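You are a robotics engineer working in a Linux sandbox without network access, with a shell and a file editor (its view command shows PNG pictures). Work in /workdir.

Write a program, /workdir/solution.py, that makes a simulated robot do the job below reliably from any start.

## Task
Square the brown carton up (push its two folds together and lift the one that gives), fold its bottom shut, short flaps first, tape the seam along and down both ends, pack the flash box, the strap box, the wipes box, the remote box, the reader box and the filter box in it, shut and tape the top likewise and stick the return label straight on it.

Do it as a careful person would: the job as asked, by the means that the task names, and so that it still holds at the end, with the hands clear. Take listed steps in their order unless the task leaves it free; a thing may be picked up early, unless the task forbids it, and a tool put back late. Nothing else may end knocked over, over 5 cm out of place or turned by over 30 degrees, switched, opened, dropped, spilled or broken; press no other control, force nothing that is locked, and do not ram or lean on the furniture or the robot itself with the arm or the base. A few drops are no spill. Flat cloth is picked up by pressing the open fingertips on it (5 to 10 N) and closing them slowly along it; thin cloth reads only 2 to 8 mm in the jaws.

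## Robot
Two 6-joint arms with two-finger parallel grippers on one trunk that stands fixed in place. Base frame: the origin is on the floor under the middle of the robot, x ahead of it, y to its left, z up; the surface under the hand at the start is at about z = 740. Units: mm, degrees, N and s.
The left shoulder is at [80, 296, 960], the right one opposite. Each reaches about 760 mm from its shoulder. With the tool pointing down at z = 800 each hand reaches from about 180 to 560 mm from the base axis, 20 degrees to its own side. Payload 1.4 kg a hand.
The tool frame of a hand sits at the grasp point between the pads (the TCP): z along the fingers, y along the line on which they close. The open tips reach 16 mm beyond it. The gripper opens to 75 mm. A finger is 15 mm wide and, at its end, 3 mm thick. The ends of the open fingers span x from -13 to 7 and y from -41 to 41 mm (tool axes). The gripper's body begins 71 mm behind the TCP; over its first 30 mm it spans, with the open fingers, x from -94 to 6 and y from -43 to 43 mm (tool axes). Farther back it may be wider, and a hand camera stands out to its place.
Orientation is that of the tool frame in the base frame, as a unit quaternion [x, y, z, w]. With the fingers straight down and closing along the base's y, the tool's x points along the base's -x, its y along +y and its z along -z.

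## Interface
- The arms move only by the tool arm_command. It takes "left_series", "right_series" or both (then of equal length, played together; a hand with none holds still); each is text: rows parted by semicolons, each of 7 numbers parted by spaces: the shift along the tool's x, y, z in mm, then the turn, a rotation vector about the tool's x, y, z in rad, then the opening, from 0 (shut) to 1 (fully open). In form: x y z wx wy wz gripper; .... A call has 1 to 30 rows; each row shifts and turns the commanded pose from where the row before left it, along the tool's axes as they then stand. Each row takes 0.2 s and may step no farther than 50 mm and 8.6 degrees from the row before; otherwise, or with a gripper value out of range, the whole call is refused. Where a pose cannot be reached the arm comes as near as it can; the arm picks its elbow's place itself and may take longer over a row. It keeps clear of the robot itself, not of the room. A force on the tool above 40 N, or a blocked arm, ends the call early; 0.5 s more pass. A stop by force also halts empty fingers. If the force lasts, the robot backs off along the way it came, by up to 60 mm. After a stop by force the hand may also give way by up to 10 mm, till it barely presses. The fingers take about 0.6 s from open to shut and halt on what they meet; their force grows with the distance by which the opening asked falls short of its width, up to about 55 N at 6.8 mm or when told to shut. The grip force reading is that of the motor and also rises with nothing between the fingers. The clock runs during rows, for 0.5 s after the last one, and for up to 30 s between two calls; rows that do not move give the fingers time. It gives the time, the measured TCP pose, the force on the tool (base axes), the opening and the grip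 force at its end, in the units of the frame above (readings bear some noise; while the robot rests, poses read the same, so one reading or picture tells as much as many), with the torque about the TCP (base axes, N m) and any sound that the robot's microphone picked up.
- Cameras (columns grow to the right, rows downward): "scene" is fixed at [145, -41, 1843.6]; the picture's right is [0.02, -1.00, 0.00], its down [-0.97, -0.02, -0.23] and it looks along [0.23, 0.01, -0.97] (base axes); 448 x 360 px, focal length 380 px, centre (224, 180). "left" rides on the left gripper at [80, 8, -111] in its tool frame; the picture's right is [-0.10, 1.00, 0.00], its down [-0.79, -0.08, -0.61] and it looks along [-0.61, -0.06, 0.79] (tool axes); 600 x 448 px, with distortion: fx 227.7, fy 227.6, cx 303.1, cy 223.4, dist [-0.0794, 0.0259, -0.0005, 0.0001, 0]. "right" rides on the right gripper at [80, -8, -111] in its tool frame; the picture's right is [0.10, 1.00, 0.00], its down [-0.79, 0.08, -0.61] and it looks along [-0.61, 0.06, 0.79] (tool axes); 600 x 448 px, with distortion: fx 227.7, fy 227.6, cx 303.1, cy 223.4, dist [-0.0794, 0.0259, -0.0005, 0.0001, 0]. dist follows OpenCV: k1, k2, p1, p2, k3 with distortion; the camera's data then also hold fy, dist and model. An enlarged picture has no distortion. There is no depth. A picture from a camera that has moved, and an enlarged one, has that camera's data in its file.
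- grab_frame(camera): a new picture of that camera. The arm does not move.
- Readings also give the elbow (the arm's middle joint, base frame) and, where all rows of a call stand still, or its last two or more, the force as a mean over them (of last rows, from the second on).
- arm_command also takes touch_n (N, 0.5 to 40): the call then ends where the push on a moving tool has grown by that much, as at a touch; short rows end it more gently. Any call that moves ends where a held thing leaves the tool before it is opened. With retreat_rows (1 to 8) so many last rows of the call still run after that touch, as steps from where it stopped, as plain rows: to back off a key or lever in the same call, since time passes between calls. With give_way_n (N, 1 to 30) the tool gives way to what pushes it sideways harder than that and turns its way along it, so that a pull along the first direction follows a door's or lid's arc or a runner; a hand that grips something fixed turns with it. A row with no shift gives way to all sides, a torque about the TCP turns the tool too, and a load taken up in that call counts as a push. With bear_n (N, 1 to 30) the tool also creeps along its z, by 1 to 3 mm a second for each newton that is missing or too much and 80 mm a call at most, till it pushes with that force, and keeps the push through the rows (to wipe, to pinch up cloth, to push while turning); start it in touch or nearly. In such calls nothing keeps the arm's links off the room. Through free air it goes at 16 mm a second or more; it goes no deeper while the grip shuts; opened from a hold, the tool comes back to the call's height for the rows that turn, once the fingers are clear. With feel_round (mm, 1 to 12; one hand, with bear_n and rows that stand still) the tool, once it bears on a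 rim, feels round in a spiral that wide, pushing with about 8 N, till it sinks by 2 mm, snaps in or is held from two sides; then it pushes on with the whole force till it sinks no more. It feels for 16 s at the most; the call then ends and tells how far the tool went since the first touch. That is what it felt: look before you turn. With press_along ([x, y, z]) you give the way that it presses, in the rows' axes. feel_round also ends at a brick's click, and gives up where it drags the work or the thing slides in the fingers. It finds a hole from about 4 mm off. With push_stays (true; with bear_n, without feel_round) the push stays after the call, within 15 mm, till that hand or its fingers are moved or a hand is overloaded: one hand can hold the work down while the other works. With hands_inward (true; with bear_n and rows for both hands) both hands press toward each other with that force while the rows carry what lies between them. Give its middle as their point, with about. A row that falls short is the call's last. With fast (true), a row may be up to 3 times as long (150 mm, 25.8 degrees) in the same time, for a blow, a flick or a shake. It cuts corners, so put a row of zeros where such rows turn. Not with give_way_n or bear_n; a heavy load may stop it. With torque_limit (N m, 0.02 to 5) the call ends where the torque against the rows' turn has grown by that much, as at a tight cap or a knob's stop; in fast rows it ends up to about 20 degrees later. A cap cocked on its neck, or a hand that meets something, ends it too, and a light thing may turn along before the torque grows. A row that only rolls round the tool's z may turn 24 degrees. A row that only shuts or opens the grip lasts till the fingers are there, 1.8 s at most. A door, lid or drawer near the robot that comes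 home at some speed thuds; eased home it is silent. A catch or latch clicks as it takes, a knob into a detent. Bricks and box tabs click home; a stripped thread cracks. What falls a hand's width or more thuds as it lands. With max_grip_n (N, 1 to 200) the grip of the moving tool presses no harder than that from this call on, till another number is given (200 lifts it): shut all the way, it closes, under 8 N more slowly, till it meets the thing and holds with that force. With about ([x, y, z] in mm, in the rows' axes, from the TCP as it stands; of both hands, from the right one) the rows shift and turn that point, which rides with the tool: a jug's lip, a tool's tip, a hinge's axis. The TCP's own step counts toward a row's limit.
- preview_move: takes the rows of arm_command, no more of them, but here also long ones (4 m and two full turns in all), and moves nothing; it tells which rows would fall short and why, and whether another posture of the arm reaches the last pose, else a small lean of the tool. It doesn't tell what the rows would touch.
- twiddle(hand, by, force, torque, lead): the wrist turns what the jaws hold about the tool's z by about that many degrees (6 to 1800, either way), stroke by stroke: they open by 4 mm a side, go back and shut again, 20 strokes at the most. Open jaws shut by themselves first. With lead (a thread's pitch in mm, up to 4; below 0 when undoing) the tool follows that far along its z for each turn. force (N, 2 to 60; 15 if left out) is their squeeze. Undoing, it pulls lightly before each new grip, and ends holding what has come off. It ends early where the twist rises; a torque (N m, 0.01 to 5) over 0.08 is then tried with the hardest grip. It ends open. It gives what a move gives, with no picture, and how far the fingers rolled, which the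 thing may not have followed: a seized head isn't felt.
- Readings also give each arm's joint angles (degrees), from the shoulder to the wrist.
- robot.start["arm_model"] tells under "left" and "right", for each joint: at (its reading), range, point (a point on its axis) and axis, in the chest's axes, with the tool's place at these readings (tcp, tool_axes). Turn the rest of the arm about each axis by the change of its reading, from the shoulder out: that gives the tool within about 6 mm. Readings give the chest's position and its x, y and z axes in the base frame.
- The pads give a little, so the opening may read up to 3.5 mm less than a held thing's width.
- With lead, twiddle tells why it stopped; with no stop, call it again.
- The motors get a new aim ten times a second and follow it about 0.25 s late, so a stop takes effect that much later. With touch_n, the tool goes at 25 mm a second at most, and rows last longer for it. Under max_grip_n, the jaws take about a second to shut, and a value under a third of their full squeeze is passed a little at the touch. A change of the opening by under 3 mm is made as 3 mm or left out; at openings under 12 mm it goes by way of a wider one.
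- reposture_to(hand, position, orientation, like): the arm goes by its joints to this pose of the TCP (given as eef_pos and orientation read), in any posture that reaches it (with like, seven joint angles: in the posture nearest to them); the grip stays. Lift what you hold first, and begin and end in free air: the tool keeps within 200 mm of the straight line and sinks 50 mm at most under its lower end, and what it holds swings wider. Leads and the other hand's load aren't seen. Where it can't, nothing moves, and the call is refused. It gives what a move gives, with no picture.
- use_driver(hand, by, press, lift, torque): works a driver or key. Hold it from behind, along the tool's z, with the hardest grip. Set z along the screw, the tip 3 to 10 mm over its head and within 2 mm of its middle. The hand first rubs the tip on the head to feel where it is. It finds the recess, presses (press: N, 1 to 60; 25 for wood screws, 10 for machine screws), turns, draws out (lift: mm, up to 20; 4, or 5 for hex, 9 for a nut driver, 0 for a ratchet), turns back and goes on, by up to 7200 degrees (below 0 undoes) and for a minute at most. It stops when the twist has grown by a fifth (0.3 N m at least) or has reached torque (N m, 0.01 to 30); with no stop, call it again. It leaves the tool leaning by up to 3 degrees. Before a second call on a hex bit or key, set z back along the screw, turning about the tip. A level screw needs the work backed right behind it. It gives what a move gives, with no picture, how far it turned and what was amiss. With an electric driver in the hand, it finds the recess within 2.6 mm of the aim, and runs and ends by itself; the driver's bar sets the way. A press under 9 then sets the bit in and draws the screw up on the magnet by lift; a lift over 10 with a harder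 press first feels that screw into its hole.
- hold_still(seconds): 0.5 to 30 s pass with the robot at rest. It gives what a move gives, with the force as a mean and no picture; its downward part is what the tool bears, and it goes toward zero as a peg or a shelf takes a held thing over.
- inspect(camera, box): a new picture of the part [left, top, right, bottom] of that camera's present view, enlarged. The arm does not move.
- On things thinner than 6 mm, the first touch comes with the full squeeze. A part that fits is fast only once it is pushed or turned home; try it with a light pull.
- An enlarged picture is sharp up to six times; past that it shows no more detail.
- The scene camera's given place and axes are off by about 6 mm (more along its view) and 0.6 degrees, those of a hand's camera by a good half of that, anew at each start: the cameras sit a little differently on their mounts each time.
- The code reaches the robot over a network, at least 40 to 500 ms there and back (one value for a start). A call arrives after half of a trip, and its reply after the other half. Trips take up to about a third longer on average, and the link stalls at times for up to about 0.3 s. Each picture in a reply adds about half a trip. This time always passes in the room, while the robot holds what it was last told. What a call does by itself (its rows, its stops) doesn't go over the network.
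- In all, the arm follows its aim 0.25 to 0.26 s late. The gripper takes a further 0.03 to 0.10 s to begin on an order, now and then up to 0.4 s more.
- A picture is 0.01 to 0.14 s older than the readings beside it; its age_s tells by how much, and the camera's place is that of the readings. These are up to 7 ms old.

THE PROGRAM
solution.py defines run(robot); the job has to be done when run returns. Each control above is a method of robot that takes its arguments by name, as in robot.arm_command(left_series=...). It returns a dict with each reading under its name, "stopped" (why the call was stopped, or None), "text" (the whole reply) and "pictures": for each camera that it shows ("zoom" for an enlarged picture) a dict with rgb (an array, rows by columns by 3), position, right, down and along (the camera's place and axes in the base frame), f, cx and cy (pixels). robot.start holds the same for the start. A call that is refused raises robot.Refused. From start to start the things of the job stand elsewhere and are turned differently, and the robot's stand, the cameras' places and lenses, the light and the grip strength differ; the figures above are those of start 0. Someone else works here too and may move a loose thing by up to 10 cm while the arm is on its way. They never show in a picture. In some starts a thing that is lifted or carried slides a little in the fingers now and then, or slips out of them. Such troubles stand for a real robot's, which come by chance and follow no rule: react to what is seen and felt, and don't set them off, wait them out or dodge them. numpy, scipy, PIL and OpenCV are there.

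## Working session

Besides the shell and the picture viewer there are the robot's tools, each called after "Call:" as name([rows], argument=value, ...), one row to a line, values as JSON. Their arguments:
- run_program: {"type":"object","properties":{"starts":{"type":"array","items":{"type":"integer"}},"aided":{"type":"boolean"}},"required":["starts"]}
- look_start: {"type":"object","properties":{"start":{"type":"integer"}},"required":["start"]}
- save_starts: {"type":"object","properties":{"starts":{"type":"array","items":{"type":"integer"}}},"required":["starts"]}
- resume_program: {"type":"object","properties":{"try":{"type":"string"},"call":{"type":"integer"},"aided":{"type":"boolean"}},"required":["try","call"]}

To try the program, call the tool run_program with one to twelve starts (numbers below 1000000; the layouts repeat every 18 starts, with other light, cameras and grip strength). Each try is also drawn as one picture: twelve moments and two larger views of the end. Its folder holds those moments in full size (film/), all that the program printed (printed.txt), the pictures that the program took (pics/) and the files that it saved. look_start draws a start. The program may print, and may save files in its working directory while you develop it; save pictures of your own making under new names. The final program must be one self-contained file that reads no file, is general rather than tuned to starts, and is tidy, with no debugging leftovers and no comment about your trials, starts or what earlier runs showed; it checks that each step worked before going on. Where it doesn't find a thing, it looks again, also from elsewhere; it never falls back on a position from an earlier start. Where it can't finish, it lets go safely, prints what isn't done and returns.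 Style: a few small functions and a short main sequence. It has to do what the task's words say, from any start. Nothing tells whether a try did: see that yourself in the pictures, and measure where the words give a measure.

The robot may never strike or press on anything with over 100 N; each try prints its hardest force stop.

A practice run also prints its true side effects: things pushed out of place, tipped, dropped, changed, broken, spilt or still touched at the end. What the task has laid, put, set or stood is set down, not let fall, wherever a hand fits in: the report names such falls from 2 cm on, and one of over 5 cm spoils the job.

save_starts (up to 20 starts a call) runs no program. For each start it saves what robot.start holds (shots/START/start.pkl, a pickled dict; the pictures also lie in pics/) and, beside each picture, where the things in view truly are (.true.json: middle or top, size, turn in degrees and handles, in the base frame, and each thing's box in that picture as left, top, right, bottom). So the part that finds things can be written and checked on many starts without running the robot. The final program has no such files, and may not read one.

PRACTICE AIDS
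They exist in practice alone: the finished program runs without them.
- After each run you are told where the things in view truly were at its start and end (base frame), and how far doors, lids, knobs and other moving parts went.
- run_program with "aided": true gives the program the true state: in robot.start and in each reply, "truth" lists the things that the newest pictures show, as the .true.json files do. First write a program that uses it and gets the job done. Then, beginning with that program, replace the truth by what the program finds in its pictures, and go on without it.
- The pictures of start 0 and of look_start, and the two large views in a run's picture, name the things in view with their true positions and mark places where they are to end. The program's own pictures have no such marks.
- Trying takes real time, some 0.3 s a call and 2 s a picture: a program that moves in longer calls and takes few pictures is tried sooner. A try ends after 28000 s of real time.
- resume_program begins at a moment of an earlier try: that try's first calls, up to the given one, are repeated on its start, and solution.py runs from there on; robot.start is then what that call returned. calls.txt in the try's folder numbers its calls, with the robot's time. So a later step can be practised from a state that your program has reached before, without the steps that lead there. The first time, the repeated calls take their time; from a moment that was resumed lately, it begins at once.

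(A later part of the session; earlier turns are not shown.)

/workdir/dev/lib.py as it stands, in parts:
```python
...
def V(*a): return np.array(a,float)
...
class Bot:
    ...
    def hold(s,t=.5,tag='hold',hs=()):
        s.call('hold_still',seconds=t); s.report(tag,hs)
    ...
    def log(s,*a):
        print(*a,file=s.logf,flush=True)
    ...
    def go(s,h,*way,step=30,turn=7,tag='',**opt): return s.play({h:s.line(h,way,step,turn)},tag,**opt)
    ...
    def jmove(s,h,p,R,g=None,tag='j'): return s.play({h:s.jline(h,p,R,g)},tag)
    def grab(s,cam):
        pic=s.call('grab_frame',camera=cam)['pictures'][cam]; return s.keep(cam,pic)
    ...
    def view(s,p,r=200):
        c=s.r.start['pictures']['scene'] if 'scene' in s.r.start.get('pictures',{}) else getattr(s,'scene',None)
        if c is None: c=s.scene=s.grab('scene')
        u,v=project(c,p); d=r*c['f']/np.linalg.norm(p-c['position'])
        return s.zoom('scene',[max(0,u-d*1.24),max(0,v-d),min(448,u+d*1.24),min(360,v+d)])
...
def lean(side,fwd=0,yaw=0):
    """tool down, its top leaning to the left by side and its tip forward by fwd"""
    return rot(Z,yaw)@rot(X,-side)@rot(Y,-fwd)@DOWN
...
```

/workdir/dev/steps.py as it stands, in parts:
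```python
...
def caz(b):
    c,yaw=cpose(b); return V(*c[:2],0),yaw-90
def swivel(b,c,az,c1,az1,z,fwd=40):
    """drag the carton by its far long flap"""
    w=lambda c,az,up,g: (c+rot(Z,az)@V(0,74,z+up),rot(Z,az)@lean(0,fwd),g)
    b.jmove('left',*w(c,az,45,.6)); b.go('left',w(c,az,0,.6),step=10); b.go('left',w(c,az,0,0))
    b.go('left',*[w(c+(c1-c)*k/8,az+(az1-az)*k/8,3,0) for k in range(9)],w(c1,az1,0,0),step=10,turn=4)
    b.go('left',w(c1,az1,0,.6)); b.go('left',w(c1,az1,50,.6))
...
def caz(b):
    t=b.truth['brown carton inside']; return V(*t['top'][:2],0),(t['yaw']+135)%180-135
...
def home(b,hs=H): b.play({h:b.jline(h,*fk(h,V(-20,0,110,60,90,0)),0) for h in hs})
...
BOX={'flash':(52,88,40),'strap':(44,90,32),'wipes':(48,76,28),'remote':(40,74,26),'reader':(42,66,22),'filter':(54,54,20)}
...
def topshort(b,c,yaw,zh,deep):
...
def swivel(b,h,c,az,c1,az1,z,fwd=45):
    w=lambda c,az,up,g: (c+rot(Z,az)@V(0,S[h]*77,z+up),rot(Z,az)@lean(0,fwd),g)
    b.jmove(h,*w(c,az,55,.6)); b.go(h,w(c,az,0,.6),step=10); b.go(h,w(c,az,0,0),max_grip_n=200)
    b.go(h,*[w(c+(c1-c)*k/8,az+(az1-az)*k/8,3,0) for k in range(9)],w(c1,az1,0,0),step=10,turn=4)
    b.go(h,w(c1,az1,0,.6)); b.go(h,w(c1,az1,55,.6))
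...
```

```bash
cd /workdir; cat dev/steps.py; cat dev/exp.py
```

```text
from calib import *
def square(b,o,yaw=0):
    M=rot(Z,yaw); at=lambda x,y,z: V(*o[:2],0)+M@V(x,y,z)
    L=M@lean(42,10); R=M@lean(-42,28); low=V(-2,-19,17); g=35/75
    lt=lambda y,z,F=(0,0,0): tip(at(-32,y,z),L,0,M@V(*F))
    rt=lambda y,z,F=(0,0,0),R=R: tip(at(-32,y,z),R,g,M@V(*F),low)
    b.play({'left':b.jline('left',*lt(118,830)[:2],0),'right':b.jline('right',*rt(-272,830)[:2],g)})
    b.both([lt(118,760)],[rt(-272,760)])
    b.go('right',rt(-272,735),touch_n=4); zr=tipat(b,'right',low)[2]
    b.go('right',rt(-272,zr+7))
    b.go('left',lt(118,735),touch_n=4); zl=tipat(b,'left')[2]
    b.go('left',lt(117,zl,(0,0,-2)))
    b.go('right',rt(-257,zr+7,(0,3,0)),step=5); parts(b)
    def arc(th): return -110-150*np.cos(th*D),zr+2+150*np.sin(th*D)
    for th,F in((5,15),(10,15),(16,12),(30,6),(60,4),(88,3)):
        y,z=arc(th)
        b.both([lt(116,zl,(0,-F,-3))],[rt(y+3,z,(0,F,0))],step=6); parts(b)
    b.mem['sq']=(o,yaw,zr)
def over(b):
    o,yaw,zr=b.mem['sq']; M=rot(Z,yaw); at=lambda x,y,z: V(*o[:2],0)+M@V(x,y,z); g=35/75
    def rt(th,F,r=143): return tip(at(-25,-108-r*np.cos(th*D),744+r*np.sin(th*D)),M@lean(-42+max(0,th-90)*.5,20),g,M@V(*F))
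    b.go('right',rt(92,(0,2.5,-8)),step=5); parts(b)
    b.go('left',tip(at(-32,145,775),M@lean(42,10),0),tip(at(-32,300,900),lean(30,10),0),step=15); parts(b)
    for th,F in((110,(0,1,-7)),(128,(0,0,-4)),(146,(0,0,-3)),(120,(0,0,-2)),(90,(0,0,0))):
        b.go('right',rt(th,F),step=8); parts(b)
    b.go('right',rt(85,(0,0,0),190),step=8); parts(b)
H=('left','right'); S={'left':1,'right':-1}
def clamp(h,c,yaw,a,out=0,F=0,side=48,half=111.5):
    s=S[h]; M=rot(Z,yaw)
    return tip(c+M@V(0,s*(half+out),0),M@rot(Y,-a)@rot(X,-s*side)@DOWN,0,M@V(0,-s*F,0),V(-2,-3*s,16))
def carry(b,way,step=15,**k):
    b.both(*[[clamp(h,*w,**k) for w in way] for h in H],step=step)
def reach(b,c,yaw,a,up=90,**k):
    b.play({h:b.jline(h,*clamp(h,c+Z*up,yaw,a,35,**k)[:3]) for h in H})
    carry(b,[(c,yaw,a,20)],**k); carry(b,[(c,yaw,a,0,0),(c,yaw,a,0,5)],step=5,**k)
def leave(b,c,yaw,a,up=90,**k):
    carry(b,[(c,yaw,a,0,0),(c,yaw,a,25,0)],step=5,**k); carry(b,[(c+Z*up,yaw,a,35,0)],**k)
def shortflaps(b,c,yaw,zh,fwd=20):
    M=rot(Z,yaw)
    def w(h,be,r=62,lift=0):
        s=S[h]; d=V(0,-s*np.sin(be*D),np.cos(be*D)); n=V(0,s*np.cos(be*D),np.sin(be*D))
        side=np.interp(be,(0,80,150),(45,30,18)); f=np.interp(be,(0,60,150),(fwd,8,3))
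        return tip(V(*c[:2],zh)+M@(V(0,s*110,0)+d*r+n*(1.5+lift)),M@rot(Y,-f)@rot(X,-s*side)@DOWN@rot(Z,90*s),0,M@(-n*(2 if be>10 and not lift else 0)))
    b.log([[int(margin(h,*w(h,be)[:2])) for be in(0,30,60,90,150)] for h in H])
    b.play({h:b.jline(h,*w(h,0,lift=30)[:3]) for h in H})
    for bs in((0,20,40),(60,75,90),(105,120,135),(150,)):
        b.both(*[[w(h,be) for be in bs] for h in H],step=10); carton(b)
    b.both(*[[w(h,be,lift=1) for be in(130,110,90)]+[w(h,90,lift=120)] for h in H],step=10); carton(b)
def hug(h,c,yaw,a,out=0,F=0,side=27,half=111.5):
    s=S[h]; M=rot(Z,yaw)
    return tip(c+M@V(0,s*(half+out),0),M@rot(Y,-a)@rot(X,-s*side)@DOWN,0,M@V(0,-s*F,0),V(-2,-4*s,14))
def hugs(b,way,step=15,tag='',**k):
    b.both(*[[hug(h,*w,**k) for w in way] for h in H],step=step,tag=tag)
def hugon(b,c,yaw,a,up=70,F=9,**k):
    b.play({h:b.jline(h,*hug(h,c+Z*up,yaw,a,35,**k)[:3]) for h in H})
    hugs(b,[(c,yaw,a,20)],**k); hugs(b,[(c,yaw,a,0,0),(c,yaw,a,0,F)],step=5,**k)
def hugoff(b,c,yaw,a,up=70,a1=None,**k):
    hugs(b,[(c,yaw,a,0,0),(c,yaw,a,25,0)],step=5,**k); hugs(b,[(c+Z*up,yaw,a if a1 is None else a1,35,0)],**k)
def quarter(b,c,yaw,end,yaw1,far,a0=60,F=9):
    """turn by 90 deg, the near end up; far: how far the far lower edge lies beyond the grip"""
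    hugon(b,c,yaw,a0,F=F); carton(b); low=c[2]-740
    for ts in((0,),(15,30),(45,60),(75,90)):
        way=[]
        for t in ts:
            p=c+(V(*end,0)-c)*t/90; p[2]=740+low*np.cos(t*D)+far*np.sin(t*D)+16
            way.append((p,yaw+(yaw1-yaw)*t/90,a0-t,0,F))
        hugs(b,way); parts(b)
    p=V(*end,740+far-2); hugs(b,[(p,yaw1,a0-90,0,F)],step=4); carton(b)
    hugoff(b,p,yaw1,a0-90,60,0); parts(b)
def cpose(b):
    T=b.truth; l,r=[V(*T[f'brown carton {h} wall']['centre']) for h in H]
    return (l+r)/2,np.arctan2(r[0]-l[0],l[1]-r[1])/D
def shift(b,c,yaw,c1,yaw1,a=15,F=7):
    hugon(b,c,yaw,a,F=F); hugs(b,[(c+Z*14,yaw,a,0,F),(c1+Z*14,yaw1,a,0,F),(c1-Z*3,yaw1,a,0,F)],step=10); hugoff(b,c1,yaw1,a,110,25)
def caz(b):
    c,yaw=cpose(b); return V(*c[:2],0),yaw-90
def swivel(b,c,az,c1,az1,z,fwd=40):
    """drag the carton by its far long flap"""
    w=lambda c,az,up,g: (c+rot(Z,az)@V(0,74,z+up),rot(Z,az)@lean(0,fwd),g)
    b.jmove('left',*w(c,az,45,.6)); b.go('left',w(c,az,0,.6),step=10); b.go('left',w(c,az,0,0))
    b.go('left',*[w(c+(c1-c)*k/8,az+(az1-az)*k/8,3,0) for k in range(9)],w(c1,az1,0,0),step=10,turn=4)
    b.go('left',w(c1,az1,0,.6)); b.go('left',w(c1,az1,50,.6))
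def gunspot(b):
    t=b.truth['red tape gun']; G=rot(Z,t['yaw']); return V(*t['centre'])-G@V(94,17,0),t['yaw']
def gunpick(b,o,yaw,phi,flip,gf):
    G=rot(Z,yaw); R=G@lean(0,phi)@rot(Z,flip); p=o+G@V(gf,0,0); p[2]=767
    b.log('pick margin',margin('right',p,R),margin('right',p+Z*90,R))
    b.jmove('right',p+Z*90,R,.8); b.go('right',(p,R,.8),step=12); b.hold(.5); b.go('right',(p,R,0))
    o=V(*o[:2],769); b.mem['gun']=(R.T@(o+G@ROLLER-p),R.T@G); b.load['right']=[(4.6,R.T@(o+G@V(60,10,4)-p))]
def gunlie(b,o,yaw,up): return gunway(b,V(*o[:2],769+up)+rot(Z,yaw)@ROLLER,rot(Z,yaw))
def gundrop(b,o,yaw):
    b.go('right',gunlie(b,o,yaw,4),step=8); b.load['right']=[]; b.go('right',gunlie(b,o,yaw,0))
    b.go('right',(None,None,.8)); b.by('right',Z*90,step=15); del b.mem['gun']
def flapway(h,c,az,zh,be,s,r=60,lift=0,F=2,over=0):
    k=S[h]; M=rot(Z,az); d=V(0,-k*np.sin(be*D),np.cos(be*D)); n=V(0,k*np.cos(be*D),np.sin(be*D))
    return tip(V(*c[:2],zh)+M@(V(s,k*(74-over),0)+d*r+n*(1.5+lift)),M@rot(Z,30 if k>0 else -5)@rot(X,-k*55)@DOWN,0,M@(-n*F),V(-2,-3*k,16))
def longflaps(b,c,az,zh):
    ss={'left':-25,'right':15}
    b.log([[int(margin(h,*flapway(h,c,az,zh,be,ss[h])[:2])) for be in(0,30,60,90)] for h in H])
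    b.play({h:b.jline(h,*flapway(h,c,az,zh,0,ss[h],r=100,lift=35,F=0)[:3]) for h in H})
    b.both(*[[flapway(h,c,az,zh,0,ss[h],lift=20,F=0)] for h in H],step=15)
    for bs in((0,15,30),(45,60),(75,90)):
        b.both(*[[flapway(h,c,az,zh,be,ss[h],F=min(4.5,be/14)) for be in bs] for h in H],step=8); parts(b)
def caz(b):
    t=b.truth['brown carton inside']; return V(*t['top'][:2],0),(t['yaw']+135)%180-135
def longflaps(b,c,az,zh):
    sw=lambda h,be: -15-S[h]*np.interp(be,(55,80),(0,18))
    b.play({h:b.jline(h,*flapway(h,c,az,zh,0,-15,r=100,lift=35,F=0)[:3]) for h in H})
    b.both(*[[flapway(h,c,az,zh,0,-15,r=66,lift=l,F=0) for l in(20,2)] for h in H],step=10)
    for bs in((0,8,15),(22,30),(45,60),(75,90)):
        b.both(*[[flapway(h,c,az,zh,be,sw(h,be),r=63,F=5.5) for be in bs] for h in H],step=8); parts(b)
def flaps(b,tag=''):
    b.truth={k:v for k,v in b.truth.items() if 'carton' not in k}; b.grab('scene'); b.grab('left'); b.grab('right')
    b.log('>>',tag,b.last['t'],' '.join(''.join(w[0] for w in k.split()[2:])+'=%.1f'%v['now'] for k,v in sorted(b.truth.items()) if 'now' in v),b.truth.get('brown carton inside'),[v for k,v in b.truth.items() if 'tape' in k and k!='red tape gun'])
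def shortflaps(b,c,yaw,zh,deep=138,fwd=20):
    M=rot(Z,yaw)
    def w(h,be,r=62,lift=0):
        s=S[h]; d=V(0,-s*np.sin(be*D),np.cos(be*D)); n=V(0,s*np.cos(be*D),np.sin(be*D))
        side=np.interp(be,(0,80,150,170),(45,30,18,8)); f=np.interp(be,(0,60,150),(fwd,8,3))
        return tip(V(*c[:2],zh)+M@(V(0,s*110,0)+d*r+n*(1.5+lift)),M@rot(Y,-f)@rot(X,-s*side)@DOWN@rot(Z,90*s),0,M@(-n*(3 if be>5 and not lift else 0)))
    b.play({h:b.jline(h,*w(h,0,lift=30)[:3]) for h in H})
    b.both(*[[w(h,x) for x in np.linspace(0,deep,12)] for h in H],step=10); b.hold(9); flaps(b)
    b.log([np.arctan2(110-S[h]*(M.T@(tipat(b,h)-c))[1],tipat(b,h)[2]-zh)/D for h in H])
    b.both(*[[w(h,be,lift=2) for be in(125,105,85)]+[w(h,90,lift=120)] for h in H],step=10); flaps(b)
def home(b,hs=H): b.play({h:b.jline(h,*fk(h,V(-20,0,110,60,90,0)),0) for h in hs})
def pin(b,s,y,F,up=0,Fy=0,Fs=0):
    c,az=b.mem['c']; M=rot(Z,az)
    return tip(V(*c[:2],b.mem['top']+up)+M@V(s,y,0),M@rot(Z,22)@rot(X,-59)@DOWN,0,M@V(Fs,Fy,-F),V(-2,-3,16))
def gw(b,s,z,al,F=(0,0),y=0):
    c,az=b.mem['c']; M=rot(Z,az)
    return gunway(b,V(*c[:2],b.mem['top']+z)+M@V(s,y,0),gunaxes(az,al),M@V(F[0],0,F[1]))
def gunrel(b,tag=''):
    c,az=b.mem['c']; M=rot(Z,az); P,G=gunnow(b); G=M.T@G
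    b.log('   roller',tag,M.T@(P-V(*c[:2],b.mem['top'])),'al %.1f'%(np.arctan2(-G[2,0],G[2,1])/D),'n',G[:,2]/D,'F',M.T@b.F('right'))
def sidelook(b,P,C,r=70):
    """left camera near C (carton frame) sees P, the hand staying left of the seam"""
    c,az=b.mem['c']; M=rot(Z,az); o=V(*c[:2],b.mem['top']); P=o+M@V(*P); C0=o+M@V(*C); h='left'
    rng=np.random.default_rng(0); best=(9e9,None); q0=b.q(h)
    for _ in range(9000):
        q=rng.uniform(LO+8,HI-8); q[0]=rng.uniform(-30,45); q[1]=rng.uniform(0,70); q[2]=rng.uniform(30,150)
        p,R=fk(h,q); C=p+R@V(80,8,-111); v=R.T@unit(P-C)
        if min(p[2],C[2]-30)<850 or min(p[0],C[0])<230 or min((M.T@(a-o))[1] for a in(p,C,p+R@V(-90,0,-90)))<115 or v@unit(V(-.2,0,.95))<.75 or v[0]<-.45 or max(p[0],C[0])>650: continue
        k=np.linalg.norm(C-C0)
        if k<best[0]: best=(k,(p,R))
    b.log('look',best[0]); b.jmove(h,*best[1],0); b.hold(.5); return zoomat(b,h,P,r)
def endlooks(b):
    c,az=b.mem['c']; M=rot(Z,az); o=V(*c[:2],b.mem['top']); b.view(o,170)
    P=o+M@V(110,0,-25); h='left'; rng=np.random.default_rng(0); best=(9e9,None)
    for _ in range(14000):
        q=rng.uniform(LO+8,HI-8); q[0]=rng.uniform(-10,45); q[1]=rng.uniform(30,90); q[2]=rng.uniform(25,100)
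        p,R=fk(h,q); C=p+R@V(80,8,-111); v=R.T@unit(P-C); pts=np.array([p+R@TIP,C,p+R@V(-90,0,-90)]); loc=(pts-o)@M
        if pts[:,2].min()<850 or ((loc[:,1]<115)&(loc[:,2]<40)).any() or v@unit(V(-.4,0,.9))<.75 or v[0]<-.85 or (v[0]>-.65 and abs(v[1])<.45) or (pts[:,0]>590+(pts[:,2]-740)*.45).any(): continue
        k=-unit(C-P)@M[:,0]
        if k<best[0]: best=(k,(p,R))
    b.log('look',best[0]); b.jmove(h,*best[1],0); b.hold(.5); return zoomat(b,h,P,70)
def quarter2(b,c,yaw,end,far,a0=62,F=8,half=76.5,c1=None):
    k=dict(half=half); low=c[2]-740
    hugon(b,c,yaw,a0,F=F,up=60,**k); way=[]
    for t in range(0,91,15):
        p=c+(V(*end,0)-c)*t/90; p[2]=740+low*np.cos(t*D)+far*np.sin(t*D)+14
        way.append((p,yaw*max(0,1-t/45),a0-t,0,F))
    hugs(b,way,**k); parts(b)
    p=V(*end,740+far-2); hugs(b,[(p,0,a0-90,0,F)],step=4,**k)
    hugoff(b,p,0,a0-90,40,0,**k); parts(b)
BOX={'flash':(52,88,40),'strap':(44,90,32),'wipes':(48,76,28),'remote':(40,74,26),'reader':(42,66,22),'filter':(54,54,20)}
def corridor(a): return np.interp(a,(-20,-10,0,10,20,30,40),(-30,-11,8,27,45,61,75))
def packbox(b,name,c,az,y,floor,a0,off,a1,s=None):
    """a0: lean at the pick; off: grip's place along the box; a1: lean at the set-down"""
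    t=b.truth[name+' box']; w,l,h=BOX[name]; yaw=(t['yaw']+180)%180-90; G=rot(Z,yaw); M=rot(Z,az); L='left'
    up=max(h-4,22); p=V(*t['centre'])+G@V(off,0,up-h/2); R=lean(0,a0,yaw); g=min(1,(w+24)/75)
    b.jmove(L,p+G@V(-20,0,70),R,g); b.go(L,(p+Z*35,R,g),(p,R,g),step=12); b.go(L,(p,R,0),max_grip_n=15); b.hold(.5)
    b.go(L,(p+Z*30,R,0),(p+G@V(-20,0,70),R,0),step=12); b.hold(1,'held',[L])
    s=corridor(a1) if s is None else s; tl=-y*.36
    at=lambda s,y,z,a,tl: (V(*c[:2],z)+M@V(s,y,0),lean(tl,a,az),0)
    ae=max(a1,24); se=min(corridor(ae)+4,98-l/2+off)
    b.jmove(L,V(390,230,985),lean(0,max(a0,15),-10),0); b.jmove(L,*at(se,0,985,ae,0))
    zz=floor+up+2
    am=(ae+a1)/2; way=[at(se,0,930,ae,0),at(corridor(am),0,880,am,0),at(s,y*.5,840,a1,tl*.5),at(s,y,zz+30,a1,tl),at(s,y,zz,a1,tl)]
    b.go(L,*way,step=10); b.hold(.5); g=(w+10)/75; b.go(L,(None,None,g)); b.view(c+Z*800,130)
    b.go(L,*[(p,R,g) for p,R,_ in way[-2::-1]],(*at(se,0,985,ae,0)[:2],g),step=15)
    b.jmove(L,V(390,230,985),lean(0,15,-10)); b.view(c+Z*800,130); c1,az1=caz(b); t=b.truth[name+' box']
    b.log('>>',name,'carton',c1,az1,'box',rot(Z,-az1)@(V(*t['centre'])-c1),t['yaw']-az1,t['tilt']); return c1,az1
def corridor(a): return np.interp(a,(-25,-15,0,10,20,30,40),(-48,-30,3,22,41,58,74))
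def packbox(b,name,c,az,y,floor,a0,a1,s=None):
    t=b.truth[name+' box']; w,l,h=BOX[name]; yaw=(t['yaw']+180)%180-90; G=rot(Z,yaw); M=rot(Z,az); L='left'
    up=max(h-4,22); p=V(*t['centre'])+G@V(0,0,up-h/2); R=lean(0,a0,yaw); g=min(1,(w+24)/75)
    b.jmove(L,p+G@V(-20,0,70),R,g); b.go(L,(p+Z*35,R,g),(p,R,g),step=12); b.go(L,(p,R,0),max_grip_n=25); b.hold(.5)
    b.go(L,(p+Z*30,R,0),(p+G@V(-20,0,70),R,0),step=12)
    s=corridor(a1) if s is None else s; tl=-y*.42
    at=lambda s,y,z,a,tl: (V(*c[:2],z)+M@V(s,y,0),lean(tl,a,az),0)
    ae=max(a1,5); se=corridor(ae)
    b.jmove(L,V(360,230,985),lean(0,max(a0,15),-45),0); b.jmove(L,*at(se,0,980,ae,-8))
    zz=floor+up+4
    way=[at(se,0,900,ae,0),at(s,y*.3,840,a1,tl*.3),at(s,y,zz+30,a1,tl),at(s,y,zz,a1,tl)]
    b.go(L,*way,step=10); b.hold(.5); g=(w+8)/75; b.go(L,(None,None,g))
    b.go(L,*[(p,R,g) for p,R,_ in way[-2::-1]],(*at(se,0,960,ae,-8)[:2],g),step=15)
    b.jmove(L,V(360,260,985),lean(0,15,-20)); b.view(c+Z*800,130); c1,az1=caz(b); t=b.truth[name+' box']
    b.log('>>',name,'carton',c1,az1,'box',rot(Z,-az1)@(V(*t['centre'])-c1),t['yaw']-az1,t['tilt']); return c1,az1
def shove(b,c,az):
    M=rot(Z,az); L='left'; g=56/75
    at=lambda s,z,a: tip(V(*c[:2],z)+M@V(s,0,0),lean(0,a,az),g,None,V(3,0,16))
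    b.jmove(L,*at(72,935,38)[:2],g); b.go(L,at(76,850,38),at(78,760,38),step=12)
    b.go(L,at(60,759,28),at(40,758,18),at(20,758,8),at(-3,758,-3),step=6); b.go(L,at(4,765,0),at(8,850,2),at(20,935,12),step=12)
    b.jmove(L,V(360,260,985),lean(0,15,-20)); b.view(c+Z*800,130); c1,az1=caz(b)
    b.log('>> shove',c1,az1,[rot(Z,-az1)@(V(*b.truth[n+' box']['centre'])-c1) for n in('remote','wipes')]); return c1,az1
def topshort(b,c,yaw,zh,deep):
    M=rot(Z,yaw)
    def w(h,be,r=62,lift=0):
        s=S[h]; d=V(0,-s*np.sin(be*D),np.cos(be*D)); n=V(0,s*np.cos(be*D),np.sin(be*D))
        side=np.interp(be,(0,80,150,170),(45,30,18,8)); f=np.interp(be,(0,60,150),(20,8,3))
        return tip(V(*c[:2],zh)+M@(V(0,s*110,0)+d*r+n*(1.5+lift)),M@rot(Y,-f)@rot(X,-s*side)@DOWN@rot(Z,90*s),0,M@(-n*(3 if be>5 and not lift else 0)))
    b.play({h:b.jline(h,*w(h,0,r=100,lift=30)[:3]) for h in H}); b.both(*[[w(h,0,lift=20)] for h in H])
    b.both(*[[w(h,min(x,deep[h])) for x in np.linspace(0,138,12)] for h in H],step=10); b.hold(9); flaps(b)
    b.both(*[[w(h,min(be,deep[h]),lift=2) for be in(125,105,85)]+[w(h,90,lift=120)] for h in H],step=10); flaps(b)
def swivel(b,h,c,az,c1,az1,z,fwd=45):
    w=lambda c,az,up,g: (c+rot(Z,az)@V(0,S[h]*77,z+up),rot(Z,az)@lean(0,fwd),g)
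    b.jmove(h,*w(c,az,55,.6)); b.go(h,w(c,az,0,.6),step=10); b.go(h,w(c,az,0,0),max_grip_n=200)
    b.go(h,*[w(c+(c1-c)*k/8,az+(az1-az)*k/8,3,0) for k in range(9)],w(c1,az1,0,0),step=10,turn=4)
    b.go(h,w(c1,az1,0,.6)); b.go(h,w(c1,az1,55,.6))
def caz(b,near=-45):
    t=b.truth['brown carton inside']; return V(*t['top'][:2],0),(t['yaw']-near+90)%180-90+near
def packbox(b,name,c,az,y,floor,a0,a1,tl):
    t=b.truth[name+' box']; w,l,h=BOX[name]; yaw=(t['yaw']+180)%180-90; G=rot(Z,yaw); M=rot(Z,az); L='left'
    up=max(h+1,22); off=max(0,l/2-36); p=V(*t['centre'])+G@V(off,0,up-h/2); R=lean(0,a0,yaw); g=min(1,(w+24)/75)
    b.jmove(L,p+G@V(-20,0,70),R,g); b.go(L,(p+Z*35,R,g),(p,R,g),step=12); b.go(L,(p,R,0),max_grip_n=25); b.hold(.5)
    b.go(L,(p+Z*30,R,0),(p+G@V(-20,0,70),R,0),step=12)
    s=np.interp(a1,(10,20,28,35),(22,40,53,62))-16*np.sin(a1*D); tl=-np.sign(y)*tl
    at=lambda s,y,z,a,tl: (V(*c[:2],z)+M@V(s,y,0),lean(tl,a,az),0)
    b.jmove(L,V(360,230,985),lean(0,max(a0,15),az/2),0); b.jmove(L,*at(s+10,0,980,a1,0))
    zz=floor+up+6
    way=[at(s+10,0,865,a1,0),at(s,y*.3,835,a1,tl*.3),at(s,y,max(zz+12,812),a1,tl),at(s,y,zz,a1,tl)]
    b.go(L,*way,step=10); b.hold(.5); g=(w+8)/75; b.go(L,(None,None,g))
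    b.go(L,*[(p,R,g) for p,R,_ in way[-2::-1]],(*at(s+10,0,960,a1,0)[:2],g),step=15)
    b.jmove(L,V(360,260,985),lean(0,15,-20)); b.view(c+Z*800,130); c1,az1=caz(b,az); t=b.truth[name+' box']
    b.log('>>',name,'carton',c1,az1,'box',rot(Z,-az1)@(V(*t['centre'])-c1),t['yaw']-az1,t['tilt']); return c1,az1
from steps import *
def run(robot):
    b=Bot(robot); b.grab('scene'); c,az=caz(b,0); e=V(0,6,0)
    for a in(('strap',-30,748,28,28,17),('flash',30,748,28,28,17),('reader',-27,780,25,28,10),('filter',26,788,25,28,10)):
        c,az=packbox(b,a[0],c+e,az,*a[1:])
    home(b); swivel(b,'right',c,az,V(385,25,0),90,900); home(b); b.view(c+Z*800,130); c,az=caz(b,-90); b.log(c,az)
    for a in(('remote',30,748,12,26,17),('wipes',-30,748,12,26,17)):
        if abs(az+90)>10: c,az=V(385,25,0),-90
        c,az=packbox(b,a[0],c+e,az,*a[1:])
    if abs(az+90)>10: c,az=V(385,25,0),-90
    home(b); topshort(b,c,az+90,839,dict(right=138,left=108)); home(b); b.view(c+Z*800,130)
```

```bash
cd /workdir; cat dev/calib.py; cat dev/dry.py; cat tools/l tools/s tools/pm.py; ls runs/083_start0 runs/083_start0/film | head -60
```

```text
import cv2, scipy.sparse as sp
from lib import *
def rectify(c,o,ex,ey,w,h):
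    G=o+np.arange(w)[None,:,None]*ex+np.arange(h)[:,None,None]*ey
    uv=project(c,G).astype('float32'); z=(G-c['position'])@c['along']
    H,W=c['rgb'].shape[:2]
    ok=(z>30)&(uv[...,0]>3)&(uv[...,0]<W-4)&(uv[...,1]>3)&(uv[...,1]<H-4)
    uv[~ok]=-9
    return cv2.remap(c['rgb'],uv[...,0],uv[...,1],cv2.INTER_LINEAR),ok,uv
def features(c,hand):
    sift=cv2.SIFT_create(nfeatures=1200,contrastThreshold=0.02); out=[]
    for pl in [(V(900,720,760),V(0,-1,0),V(-1,0,0),1400,700),(V(850,550,1100),V(0,-1,0),unit(V(-.45,0,-.89)),900,450)]:
        im,ok,uv=rectify(c,*pl)
        if hand: ok&=uv[...,1]<.66*c['rgb'].shape[0]+2.2*np.maximum(abs(uv[...,0]-300)-135,0)
        if ok.sum()<5000: out.append(None); continue
        g=cv2.cvtColor(im,cv2.COLOR_RGB2GRAY); g=np.clip(g*(128/np.median(g[ok])),0,255).astype('uint8')
        k,d=sift.detectAndCompute(g,cv2.erode(ok.astype('uint8'),np.ones((9,9))))
        if len(k)<10: out.append(None); continue
        xy=np.array([a.pt for a in k]); r=pl[0]+xy[:,:1]*pl[1]+xy[:,1:]*pl[2]-c['position']
        out.append((r/np.linalg.norm(r,axis=1)[:,None],d,xy))
    return out
def matches(P):
    F=[features(c,c['hand']) for c in P]; bf=cv2.BFMatcher(); I=[];J=[];A=[];B=[]
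    for i in range(len(P)):
        for j in range(i):
            if not(P[i]['hand'] or P[j]['hand']): continue
            for a,b in zip(F[i],F[j]):
                if a is None or b is None: continue
                m=np.array([(x.queryIdx,x.trainIdx) for x,y in bf.knnMatch(a[1],b[1],k=2) if x.distance<.72*y.distance])
                if len(m)<9: continue
                H,inl=cv2.findHomography(a[2][m[:,0]],b[2][m[:,1]],cv2.RANSAC,5)
                if H is None or inl.sum()<9: continue
                m=m[inl.ravel()>0]; m=m[::len(m)//30+1]
                if np.median(np.linalg.norm(a[2][m[:,0]]-b[2][m[:,1]],axis=1))>300: continue
                I+=[i]*len(m);J+=[j]*len(m);A.append(a[0][m[:,0]]);B.append(b[0][m[:,1]])
    return np.array(I),np.array(J),np.vstack(A),np.vstack(B)
def solve(P,M):
    I,J,A,B=M; N=len(P); dot=lambda a,b:np.sum(a*b,1)
    def poses(th):
        cal=dict(scene=th[:6],left=th[6:18],right=th[18:30])
        T=[camfix(cal,c) for c in P]
        return np.array([t[0] for t in T]),np.array([t[1] for t in T])
    sig=np.r_[[5,5,8,.6,.6,.6],([3,3,3,.35,.35,.35]+[.7,.7,1,2.5,2.5,2.5])*2]
    S=np.r_[sig,np.concatenate([[.6]*3+[.08]*3 if c['hand'] else [.01]*3+[.001]*3 for c in P])]**-2
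    x=np.zeros(len(S))
    for fs in(60,40,20,12,8,5,3,2,1,1,1):
        c0,R0=poses(x[:30]); e=x[30:].reshape(N,6); c=c0+e[:,:3]; R=Rot.from_rotvec(e[:,3:]*D).as_matrix()@R0
        a=np.einsum('nij,nj->ni',R[I],A);b=np.einsum('nij,nj->ni',R[J],B); n=np.cross(a,b); d=c[J]-c[I]
        ga=np.cross(a,np.cross(b,d)); gb=np.cross(b,np.cross(d,a))
        s=np.sqrt(dot(ga,ga)+dot(gb,gb))[:,None]/1000; r=dot(d,n)/s[:,0]
        gd=n/s-r[:,None]*d/dot(d,d)[:,None]
        cols=np.hstack([I[:,None]*6+np.arange(6),J[:,None]*6+np.arange(6)])
        Jm=sp.csr_matrix((np.hstack([-gd,ga/s*D,gd,gb/s*D]).ravel(),(np.repeat(np.arange(len(I)),12),cols.ravel())),shape=(len(I),6*N))
        w=1/(1+(r/fs)**2)/fs**2/2; G=[]
        for step in np.eye(30)*1e-3:
            c1,R1=poses(x[:30]+step); G.append(np.hstack([c1-c0,Rot.from_matrix(R1@R0.transpose(0,2,1)).as_rotvec()/D]).ravel()*1e3)
        G=np.hstack([np.array(G).T,np.eye(6*N)]); H=G.T@(Jm.T@sp.diags(w)@Jm).toarray()@G+np.diag(S)
        x-=np.linalg.solve(H,G.T@(Jm.T@(w*r))+x*S)
    return dict(scene=x[:6],left=x[6:18],right=x[18:30]),np.median(abs(r)),np.linalg.inv(H)[:30,:30]
VIEWS={'left':[[-14,1,140,-1,36,-54],[45,14,141,-62,136,-35],[42,20,117,-17,104,15],[39,9,144,-32,131,81],[-28,20,127,-4,41,82],[57,43,60,64,144,-80],[33,50,75,79,134,-73],[28,34,47,69,75,24],[-24,33,76,67,62,37]],
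 'right':[[-10,22,132,-35,40,54],[19,20,122,-22,43,-24],[14,8,140,-21,52,-92],[52,43,123,-64,127,-85],[34,8,132,-17,143,34],[56,49,38,80,141,-78],[54,56,38,79,127,-34],[21,47,51,76,44,103],[-27,45,63,66,55,-5]]}
VIEWS['left']=[VIEWS['left'][i] for i in(0,4,3,2,1,5,6,7,8)]
PARK=V(-60,-10,110,70,90,0)
def calibrate(b):
    b.play({h:b.jline(h,*fk(h,PARK),0) for h in VIEWS})
    P=[b.view(V(x,y,770),190) for x in(420,720) for y in(380,20,-340)]
    for h in VIEWS:
        for q in VIEWS[h]:
            b.jmove(h,*fk(h,V(*q))); b.hold(.5); P.append(b.zoom(h,[70,0,530,343]))
        b.jmove(h,*fk(h,PARK))
    P=[dict(c,**c['raw']) for c in P]
    M=matches(P); cal,r,C=solve(P,M); pickle.dump((P,M),open('cal.pk','wb'))
    b.log('cal',cal,r,len(M[0]))
    return cal
"""dry.py run call: plays exp.run on ideal arms from a saved state, to catch errors and reach faults"""
import sys,os; from lib import *
import lib
run,call=int(sys.argv[1]),int(sys.argv[2])
with open(glob.glob(f'/workdir/runs/{run:03d}_*/state.pk')[0],'rb') as f:
    while 1:
        k,st=pickle.load(f)
        if st['n']==call: break
class Fake:
    def __init__(s):
        s.p=dict(st['raw']); s.g=dict(st['grip']); s.t=k[0]; s.start=s.read(); s.start['left_eef_pos'],s.start['right_eef_pos']=k[1:]
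    def read(s):
        r=dict(t=round(s.t,1),stopped=None)
        for h,(p,R) in s.p.items():
            q=ik(h,p,R); r.update({h+'_eef_pos':list(p),h+'_orientation':Rot.from_matrix(R).as_quat(),h+'_joint angles':list(np.insert(q,2,0)),h+'_wrist_force':[0,0,0.],h+'_gripper_width':75*s.g[h],h+'_grip_force':0})
        return r
    def arm_command(s,**k):
        for h in s.p:
            for row in k.get(h+'_series','').split(';'):
                if not row: continue
                v=V(*row.split()); p,R=s.p[h]; s.p[h]=(p+R@v[:3],R@Rot.from_rotvec(v[3:6]).as_matrix()); s.g[h]=v[6]; s.t+=.2
                assert np.linalg.norm(v[:3])<=50 and np.linalg.norm(v[3:6])<=8.6*D,('LONG ROW',h,v)
        return s.read()
    def hold_still(s,**k): return s.read()
    def grab_frame(s,camera,**k):
        c=dict(position=V(0,0,1800),right=X,down=Y,along=-Z,f=300,cx=200,cy=200,rgb=None)
        return dict(pictures={camera:c,'zoom':c},truth=list(st['truth'].values()))
    inspect=grab_frame
os.makedirs('/tmp/dry',exist_ok=True); os.chdir('/tmp/dry')
import exp
try: exp.run(Fake())
finally: os.system("grep -E 'CLIP|UNREACH|argin' log.txt; grep '^#' log.txt | tail -1")
#!/bin/bash
d=$(ls -d /workdir/runs/* | tail -1); echo $d; cat $d/log.txt | sed 's/  */ /g; s/\[ /[/g; s/ \]/]/g' | cut -c1-${W:-260} | tail -${1:-100}
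#!/bin/bash
W=250 /workdir/tools/l ${1:-40} | sed "s/{'name.*'top'//; s/'size.*138.0\], //" | sed 's/tip.*q\[[^]]*\]//' | grep -v '^#[0-9]* t=[0-9.]* [lrj ]*$'
#!/usr/bin/env python3
"""pm.py [-r run] [-c cols] [-s scale] [-k cam] [n ...]: montage of saved pictures of a run -> pics/m.png"""
import sys,glob,pickle,argparse,os
from PIL import Image, ImageDraw
a=argparse.ArgumentParser(); a.add_argument('-r');a.add_argument('-c',type=int,default=3);a.add_argument('-s',type=float,default=1);a.add_argument('-k');a.add_argument('-o',default='m');a.add_argument('-g',type=float,default=0.75);a.add_argument('n',nargs='*')
a=a.parse_args()
if os.path.exists(f"/workdir/pics/{a.o}.png"): os.remove(f"/workdir/pics/{a.o}.png")
d=sorted(glob.glob('/workdir/runs/*'))[-1] if not a.r else glob.glob(f'/workdir/runs/{int(a.r):03d}_*')[0]
fs=sorted(glob.glob(d+'/p[0-9]*.pkl'),key=lambda f:int(os.path.basename(f)[1:].split('_')[0]))
num=lambda f:int(os.path.basename(f)[1:].split('_')[0])
if a.k: fs=[f for f in fs if any(f.endswith('_'+k+'.pkl') for k in a.k.split(','))]
if a.n:
    def ok(n):
        for s in a.n:
            if '-' in s:
                lo,hi=s.split('-')
                if int(lo)<=n<=int(hi): return True
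            elif int(s)==n: return True
    fs=[f for f in fs if ok(num(f))]
import numpy as np
ims=[Image.fromarray((255*(pickle.load(open(f,'rb'))['rgb']/255.)**a.g).astype('uint8')) for f in fs]
H=int(360*a.s)
ims=[i.resize((int(i.width*H/i.height),H),Image.LANCZOS) for i in ims]
W=max(i.width for i in ims)
m=Image.new('RGB',(W*min(a.c,len(ims)),H*((len(ims)+a.c-1)//a.c))); dr=ImageDraw.Draw(m)
for k,i in enumerate(ims):
    xy=((k%a.c)*W,(k//a.c)*H); m.paste(i,xy); dr.text((xy[0]+2,xy[1]+2),os.path.basename(fs[k])[1:-4],fill=(0,255,255))
m.save(f'/workdir/pics/{a.o}.png'); print(d,m.size,len(ims))
runs/083_start0:
calls.txt
film
film.png
log.txt
p190_scene.pkl
p203_scene.pkl
p204_scenez.pkl
p217_scenez.pkl
p230_scenez.pkl
p243_scenez.pkl
p252_scenez.pkl
p265_scenez.pkl
p278_scenez.pkl
p284_scene.pkl
p285_left.pkl
p286_right.pkl
p288_scene.pkl
p289_left.pkl
p290_right.pkl
p292_scenez.pkl
pics
printed.txt
solution.py
state.pk

runs/083_start0/film:
00_352s.png
01_355s.png
02_376s.png
03_407s.png
04_429s.png
05_453s.png
06_478s.png
07_504s.png
08_532s.png
09_588s.png
10_594s.png
11_601s.png
```

View /workdir/start0/pics/000_scene.png

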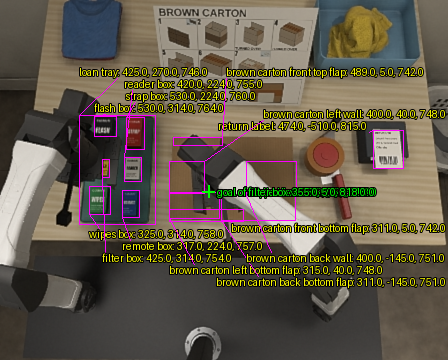

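```bash
cd /workdir; cat >> dev/steps.py <<'E'
def packbox(b,name,c,az,y,floor,a0,a1,tl,s=55):
    t=b.truth[name+' box']; w,l,h=BOX[name]; yaw=(t['yaw']+180)%180-90; G=rot(Z,yaw); M=rot(Z,az); L='left'
    up=max(h-4,22); p=V(*t['centre'])+G@V(0,0,up-h/2)+V(0,5,0); R=lean(0,a0,yaw); g=min(1,(w+24)/75)
    b.jmove(L,p+G@V(-20,0,70),R,g); b.go(L,(p+Z*35,R,g),(p,R,g),step=12); b.go(L,(p,R,0),max_grip_n=25); b.hold(.5)
    b.go(L,(p+Z*30,R,0),(p+G@V(-20,0,70),R,0),step=12)
    s=s-(up-h/2)*np.sin((a1-a0)*D); tl=-np.sign(y)*tl
    at=lambda s,y,z,a,tl: (V(*c[:2],z)+M@V(s,y,0),lean(tl,a,az),0)
    b.jmove(L,V(360,230,985),lean(0,max(a0,15),az/2),0); b.jmove(L,*at(s-3,0,980,a1,0))
    zz=floor+up+6+l/2*abs(np.sin((a1-a0)*D))*.5
    way=[at(s-3,0,865,a1,0),at(s-3,y*.3,835,a1,tl*.3),at(s,y,max(zz+12,812),a1,tl),at(s,y,zz,a1,tl)]
    b.go(L,*way,step=10); b.hold(.5); g=(w+8)/75; b.go(L,(None,None,g))
    b.go(L,*[(p,R,g) for p,R,_ in way[-2::-1]],(*at(s-3,0,960,a1,0)[:2],g),step=15)
    b.jmove(L,V(360,260,985),lean(0,15,-20)); b.view(c+Z*800,130); c1,az1=caz(b,az); t=b.truth[name+' box']
    b.log('>>',name,'carton',c1,az1,'box',rot(Z,-az1)@(V(*t['centre'])-c1),t['yaw']-az1,t['tilt']); return c1,az1
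E
cat > dev/exp.py <<'E'
from steps import *
def run(robot):
    b=Bot(robot); b.grab('scene'); c,az=caz(b,0); e=V(0,6,0)
    for a in(('strap',-30,748,28,32,17),('flash',30,748,28,32,17),('reader',-27,780,25,30,10),('filter',26,788,25,30,10)):
        c,az=packbox(b,a[0],c+e,az,*a[1:])
    home(b); swivel(b,'right',c,az,V(385,25,0),90,900); home(b); b.view(c+Z*800,130); c,az=caz(b,-90); b.log(c,az)
    for a in(('remote',30,748,12,30,17),('wipes',-30,748,12,30,17)):
        if abs(az+90)>10: c,az=V(385,25,0),-90
        c,az=packbox(b,a[0],c+e,az,*a[1:])
    if abs(az+90)>10: c,az=V(385,25,0),-90
    home(b); topshort(b,c,az+90,839,dict(right=138,left=108)); home(b); b.view(c+Z*800,130)
E
cd dev; python3 dry.py 78 189
```

```text
#291 t=532.9  r tip[ 317.6 -393.8  935.9] e[-0. -0.  0.] r[-0. -0.  0.] F[0. 0. 0.] w0.0 q[-21  -1 112  58  89   4]  
```

Call:
resume_program(try="078_start0", call=189, aided=true)

```text
start 0: the program ran to its end; ended at 599 s after 103 calls; force stops 0; side effects: none; picture: runs/084_start0/film.png
truly, at the start (base frame, mm): brown carton middle [400.0, 5.0, 742.0], turned -90.0 degrees; flash box middle [530.0, 314.0, 764.0], turned -90.0 degrees; brown carton inside top [355.0, 5.0, 818.0], turned -90.0 degrees; strap box middle [530.0, 224.0, 760.0], turned -90.0 degrees; wipes box middle [325.0, 314.0, 758.0], turned -90.0 degrees; remote box middle [317.0, 224.0, 757.0], turned -90.0 degrees; reader box middle [420.0, 224.0, 755.0], turned -90.0 degrees; filter box middle [425.0, 314.0, 754.0], turned -90.0 degrees; return label middle [474.0, -510.0, 815.0], turned -90.0 degrees; brown carton front bottom flap middle [311.0, 5.0, 742.0], turned to 0.0 degrees (shut 90.0, open 0.0); brown carton left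 bottom flap middle [315.0, 40.0, 748.0], turned to 0.0 degrees (shut 90.0, open 0.0); brown carton back bottom flap middle [311.0, -145.0, 751.0], turned to 0.0 degrees (shut 90.0, open 0.0); brown carton left wall middle [400.0, 40.0, 748.0], turned to 2.0 degrees (shut 90.0, open 0.0); brown carton back wall middle [400.0, -145.0, 751.0], turned to 178.0 degrees (shut 90.0, open 0.0); loan tray middle [425.0, 270.0, 746.0], turned -90.0 degrees; brown carton front top flap middle [489.0, 5.0, 742.0], turned to 0.0 degrees (shut 90.0, open 0.0)
truly, at the end (base frame, mm): brown carton middle [472.0, 24.0, 792.0], turned -91.0 degrees; flash box middle [357.0, 79.0, 767.0], turned -1.0 degrees; brown carton inside top [395.0, 25.0, 748.0], turned -91.0 degrees; strap box middle [441.0, 79.0, 763.0], turned 2.0 degrees; wipes box middle [359.0, -27.0, 761.0], turned -175.0 degrees; remote box middle [429.0, -27.0, 760.0], turned 174.0 degrees; reader box middle [399.0, 80.0, 770.0], turned -2.0 degrees; filter box middle [365.0, 78.0, 797.0], turned -1.0 degrees; return label middle [474.0, -510.0, 815.0], turned -90.0 degrees; red tape gun middle [308.0, -334.0, 769.0], turned 80.0 degrees; loan tray middle [425.0, 270.0, 746.0], turned -90.0 degrees; label feeder middle [500.0, -510.0, 777.0], turned -90.0 degrees; brown carton left wall middle [398.0, 138.0, 792.0], turned to 90.1 degrees (shut 90.0, open 0.0); brown carton left top flap middle [397.0, 102.0, 853.0], turned to 67.9 degrees (shut 90.0, open 0.0); brown carton right wall middle [392.0, -86.0, 792.0], turned to 90.1 degrees (shut 90.0, open 0.0); brown carton back top flap middle [319.0, 28.0, 881.0], turned to 0.3 degrees (shut 90.0, open 0.0)
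truly, parts that move: brown carton front bottom flap turns from 90 (shut) to 0 (open) degrees: 0 at the start, 0 to 90.2 on the way, 90.1 at the end; brown carton left bottom flap turns from 90 (shut) to 0 (open) degrees: 0 at the start, 0 to 89.9 on the way, 89.7 at the end; brown carton back bottom flap turns from 90 (shut) to 0 (open) degrees: 0 at the start, 0 to 90.2 on the way, 90 at the end; brown carton left wall turns from 90 (shut) to 0 (open) degrees: 2 at the start, 2 to 90.1 on the way, 90.1 at the end; brown carton back wall turns from 90 (shut) to 0 (open) degrees: 178 at the start, 89.9 to 178 on the way, 89.9 at the end; brown carton front top flap turns from 90 (shut) to 0 (open) degrees: 0 at the start, -0.7 to 1.4 on the way, 1.3 at the end; brown carton back top flap turns from 90 (shut) to 0 (open) degrees: 0.5 at the start, 0.3 to 0.5 on the way, 0.3 at the end; brown carton right top flap turns from 90 (shut) to 0 (open) degrees: 1.1 at the start, 1.1 to 144.3 on the way, 87.1 at the end
```

```bash
cd /workdir; tools/l 200 | grep -E '>>|left the tool|leant' | cut -c1-220; tools/pm.py -k scenez -c 4 -s .7
```

```text
>> strap carton [406. -2. 0.] 0.0 box [54. -31. 763.] -89.0 0
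>> flash carton [406. -2. 0.] 0.0 box [53. 39. 767.] -89.0 0
>> reader carton [406. -2. 0.] 0.0 box [53. -21. 790.] -89.0 0
>> filter carton [406. -2. 0.] 0.0 box [52. 31. 797.] -89.0 0
>> remote carton [395. 26. 0.] -91.0 box [52.4 34.9 760.] 265.0 0
>> wipes carton [395. 26. 0.] -91.0 box [53.6 -35.1 761.] -84.0 0
>> 586.5 bw=89.9 lbf=89.7 ltf=113.8 lw=90.1 rbf=89.7 rtf=144.3 rw=90.1 {'name': 'brown carton inside', 'top': [395.0, 25.0, 748.0], 'size': [208.0, 138.0], 'yaw': -91.0} []
>> 592.1 btf=0.3 bw=89.9 ftf=1.3 ltf=67.9 lw=90.1 rtf=87.1 rw=90.1 {'name': 'brown carton inside', 'top': [395.0, 25.0, 748.0], 'size': [208.0, 138.0], 'yaw': -91.0} []
/workdir/runs/084_start0 (1248, 502) 8
```

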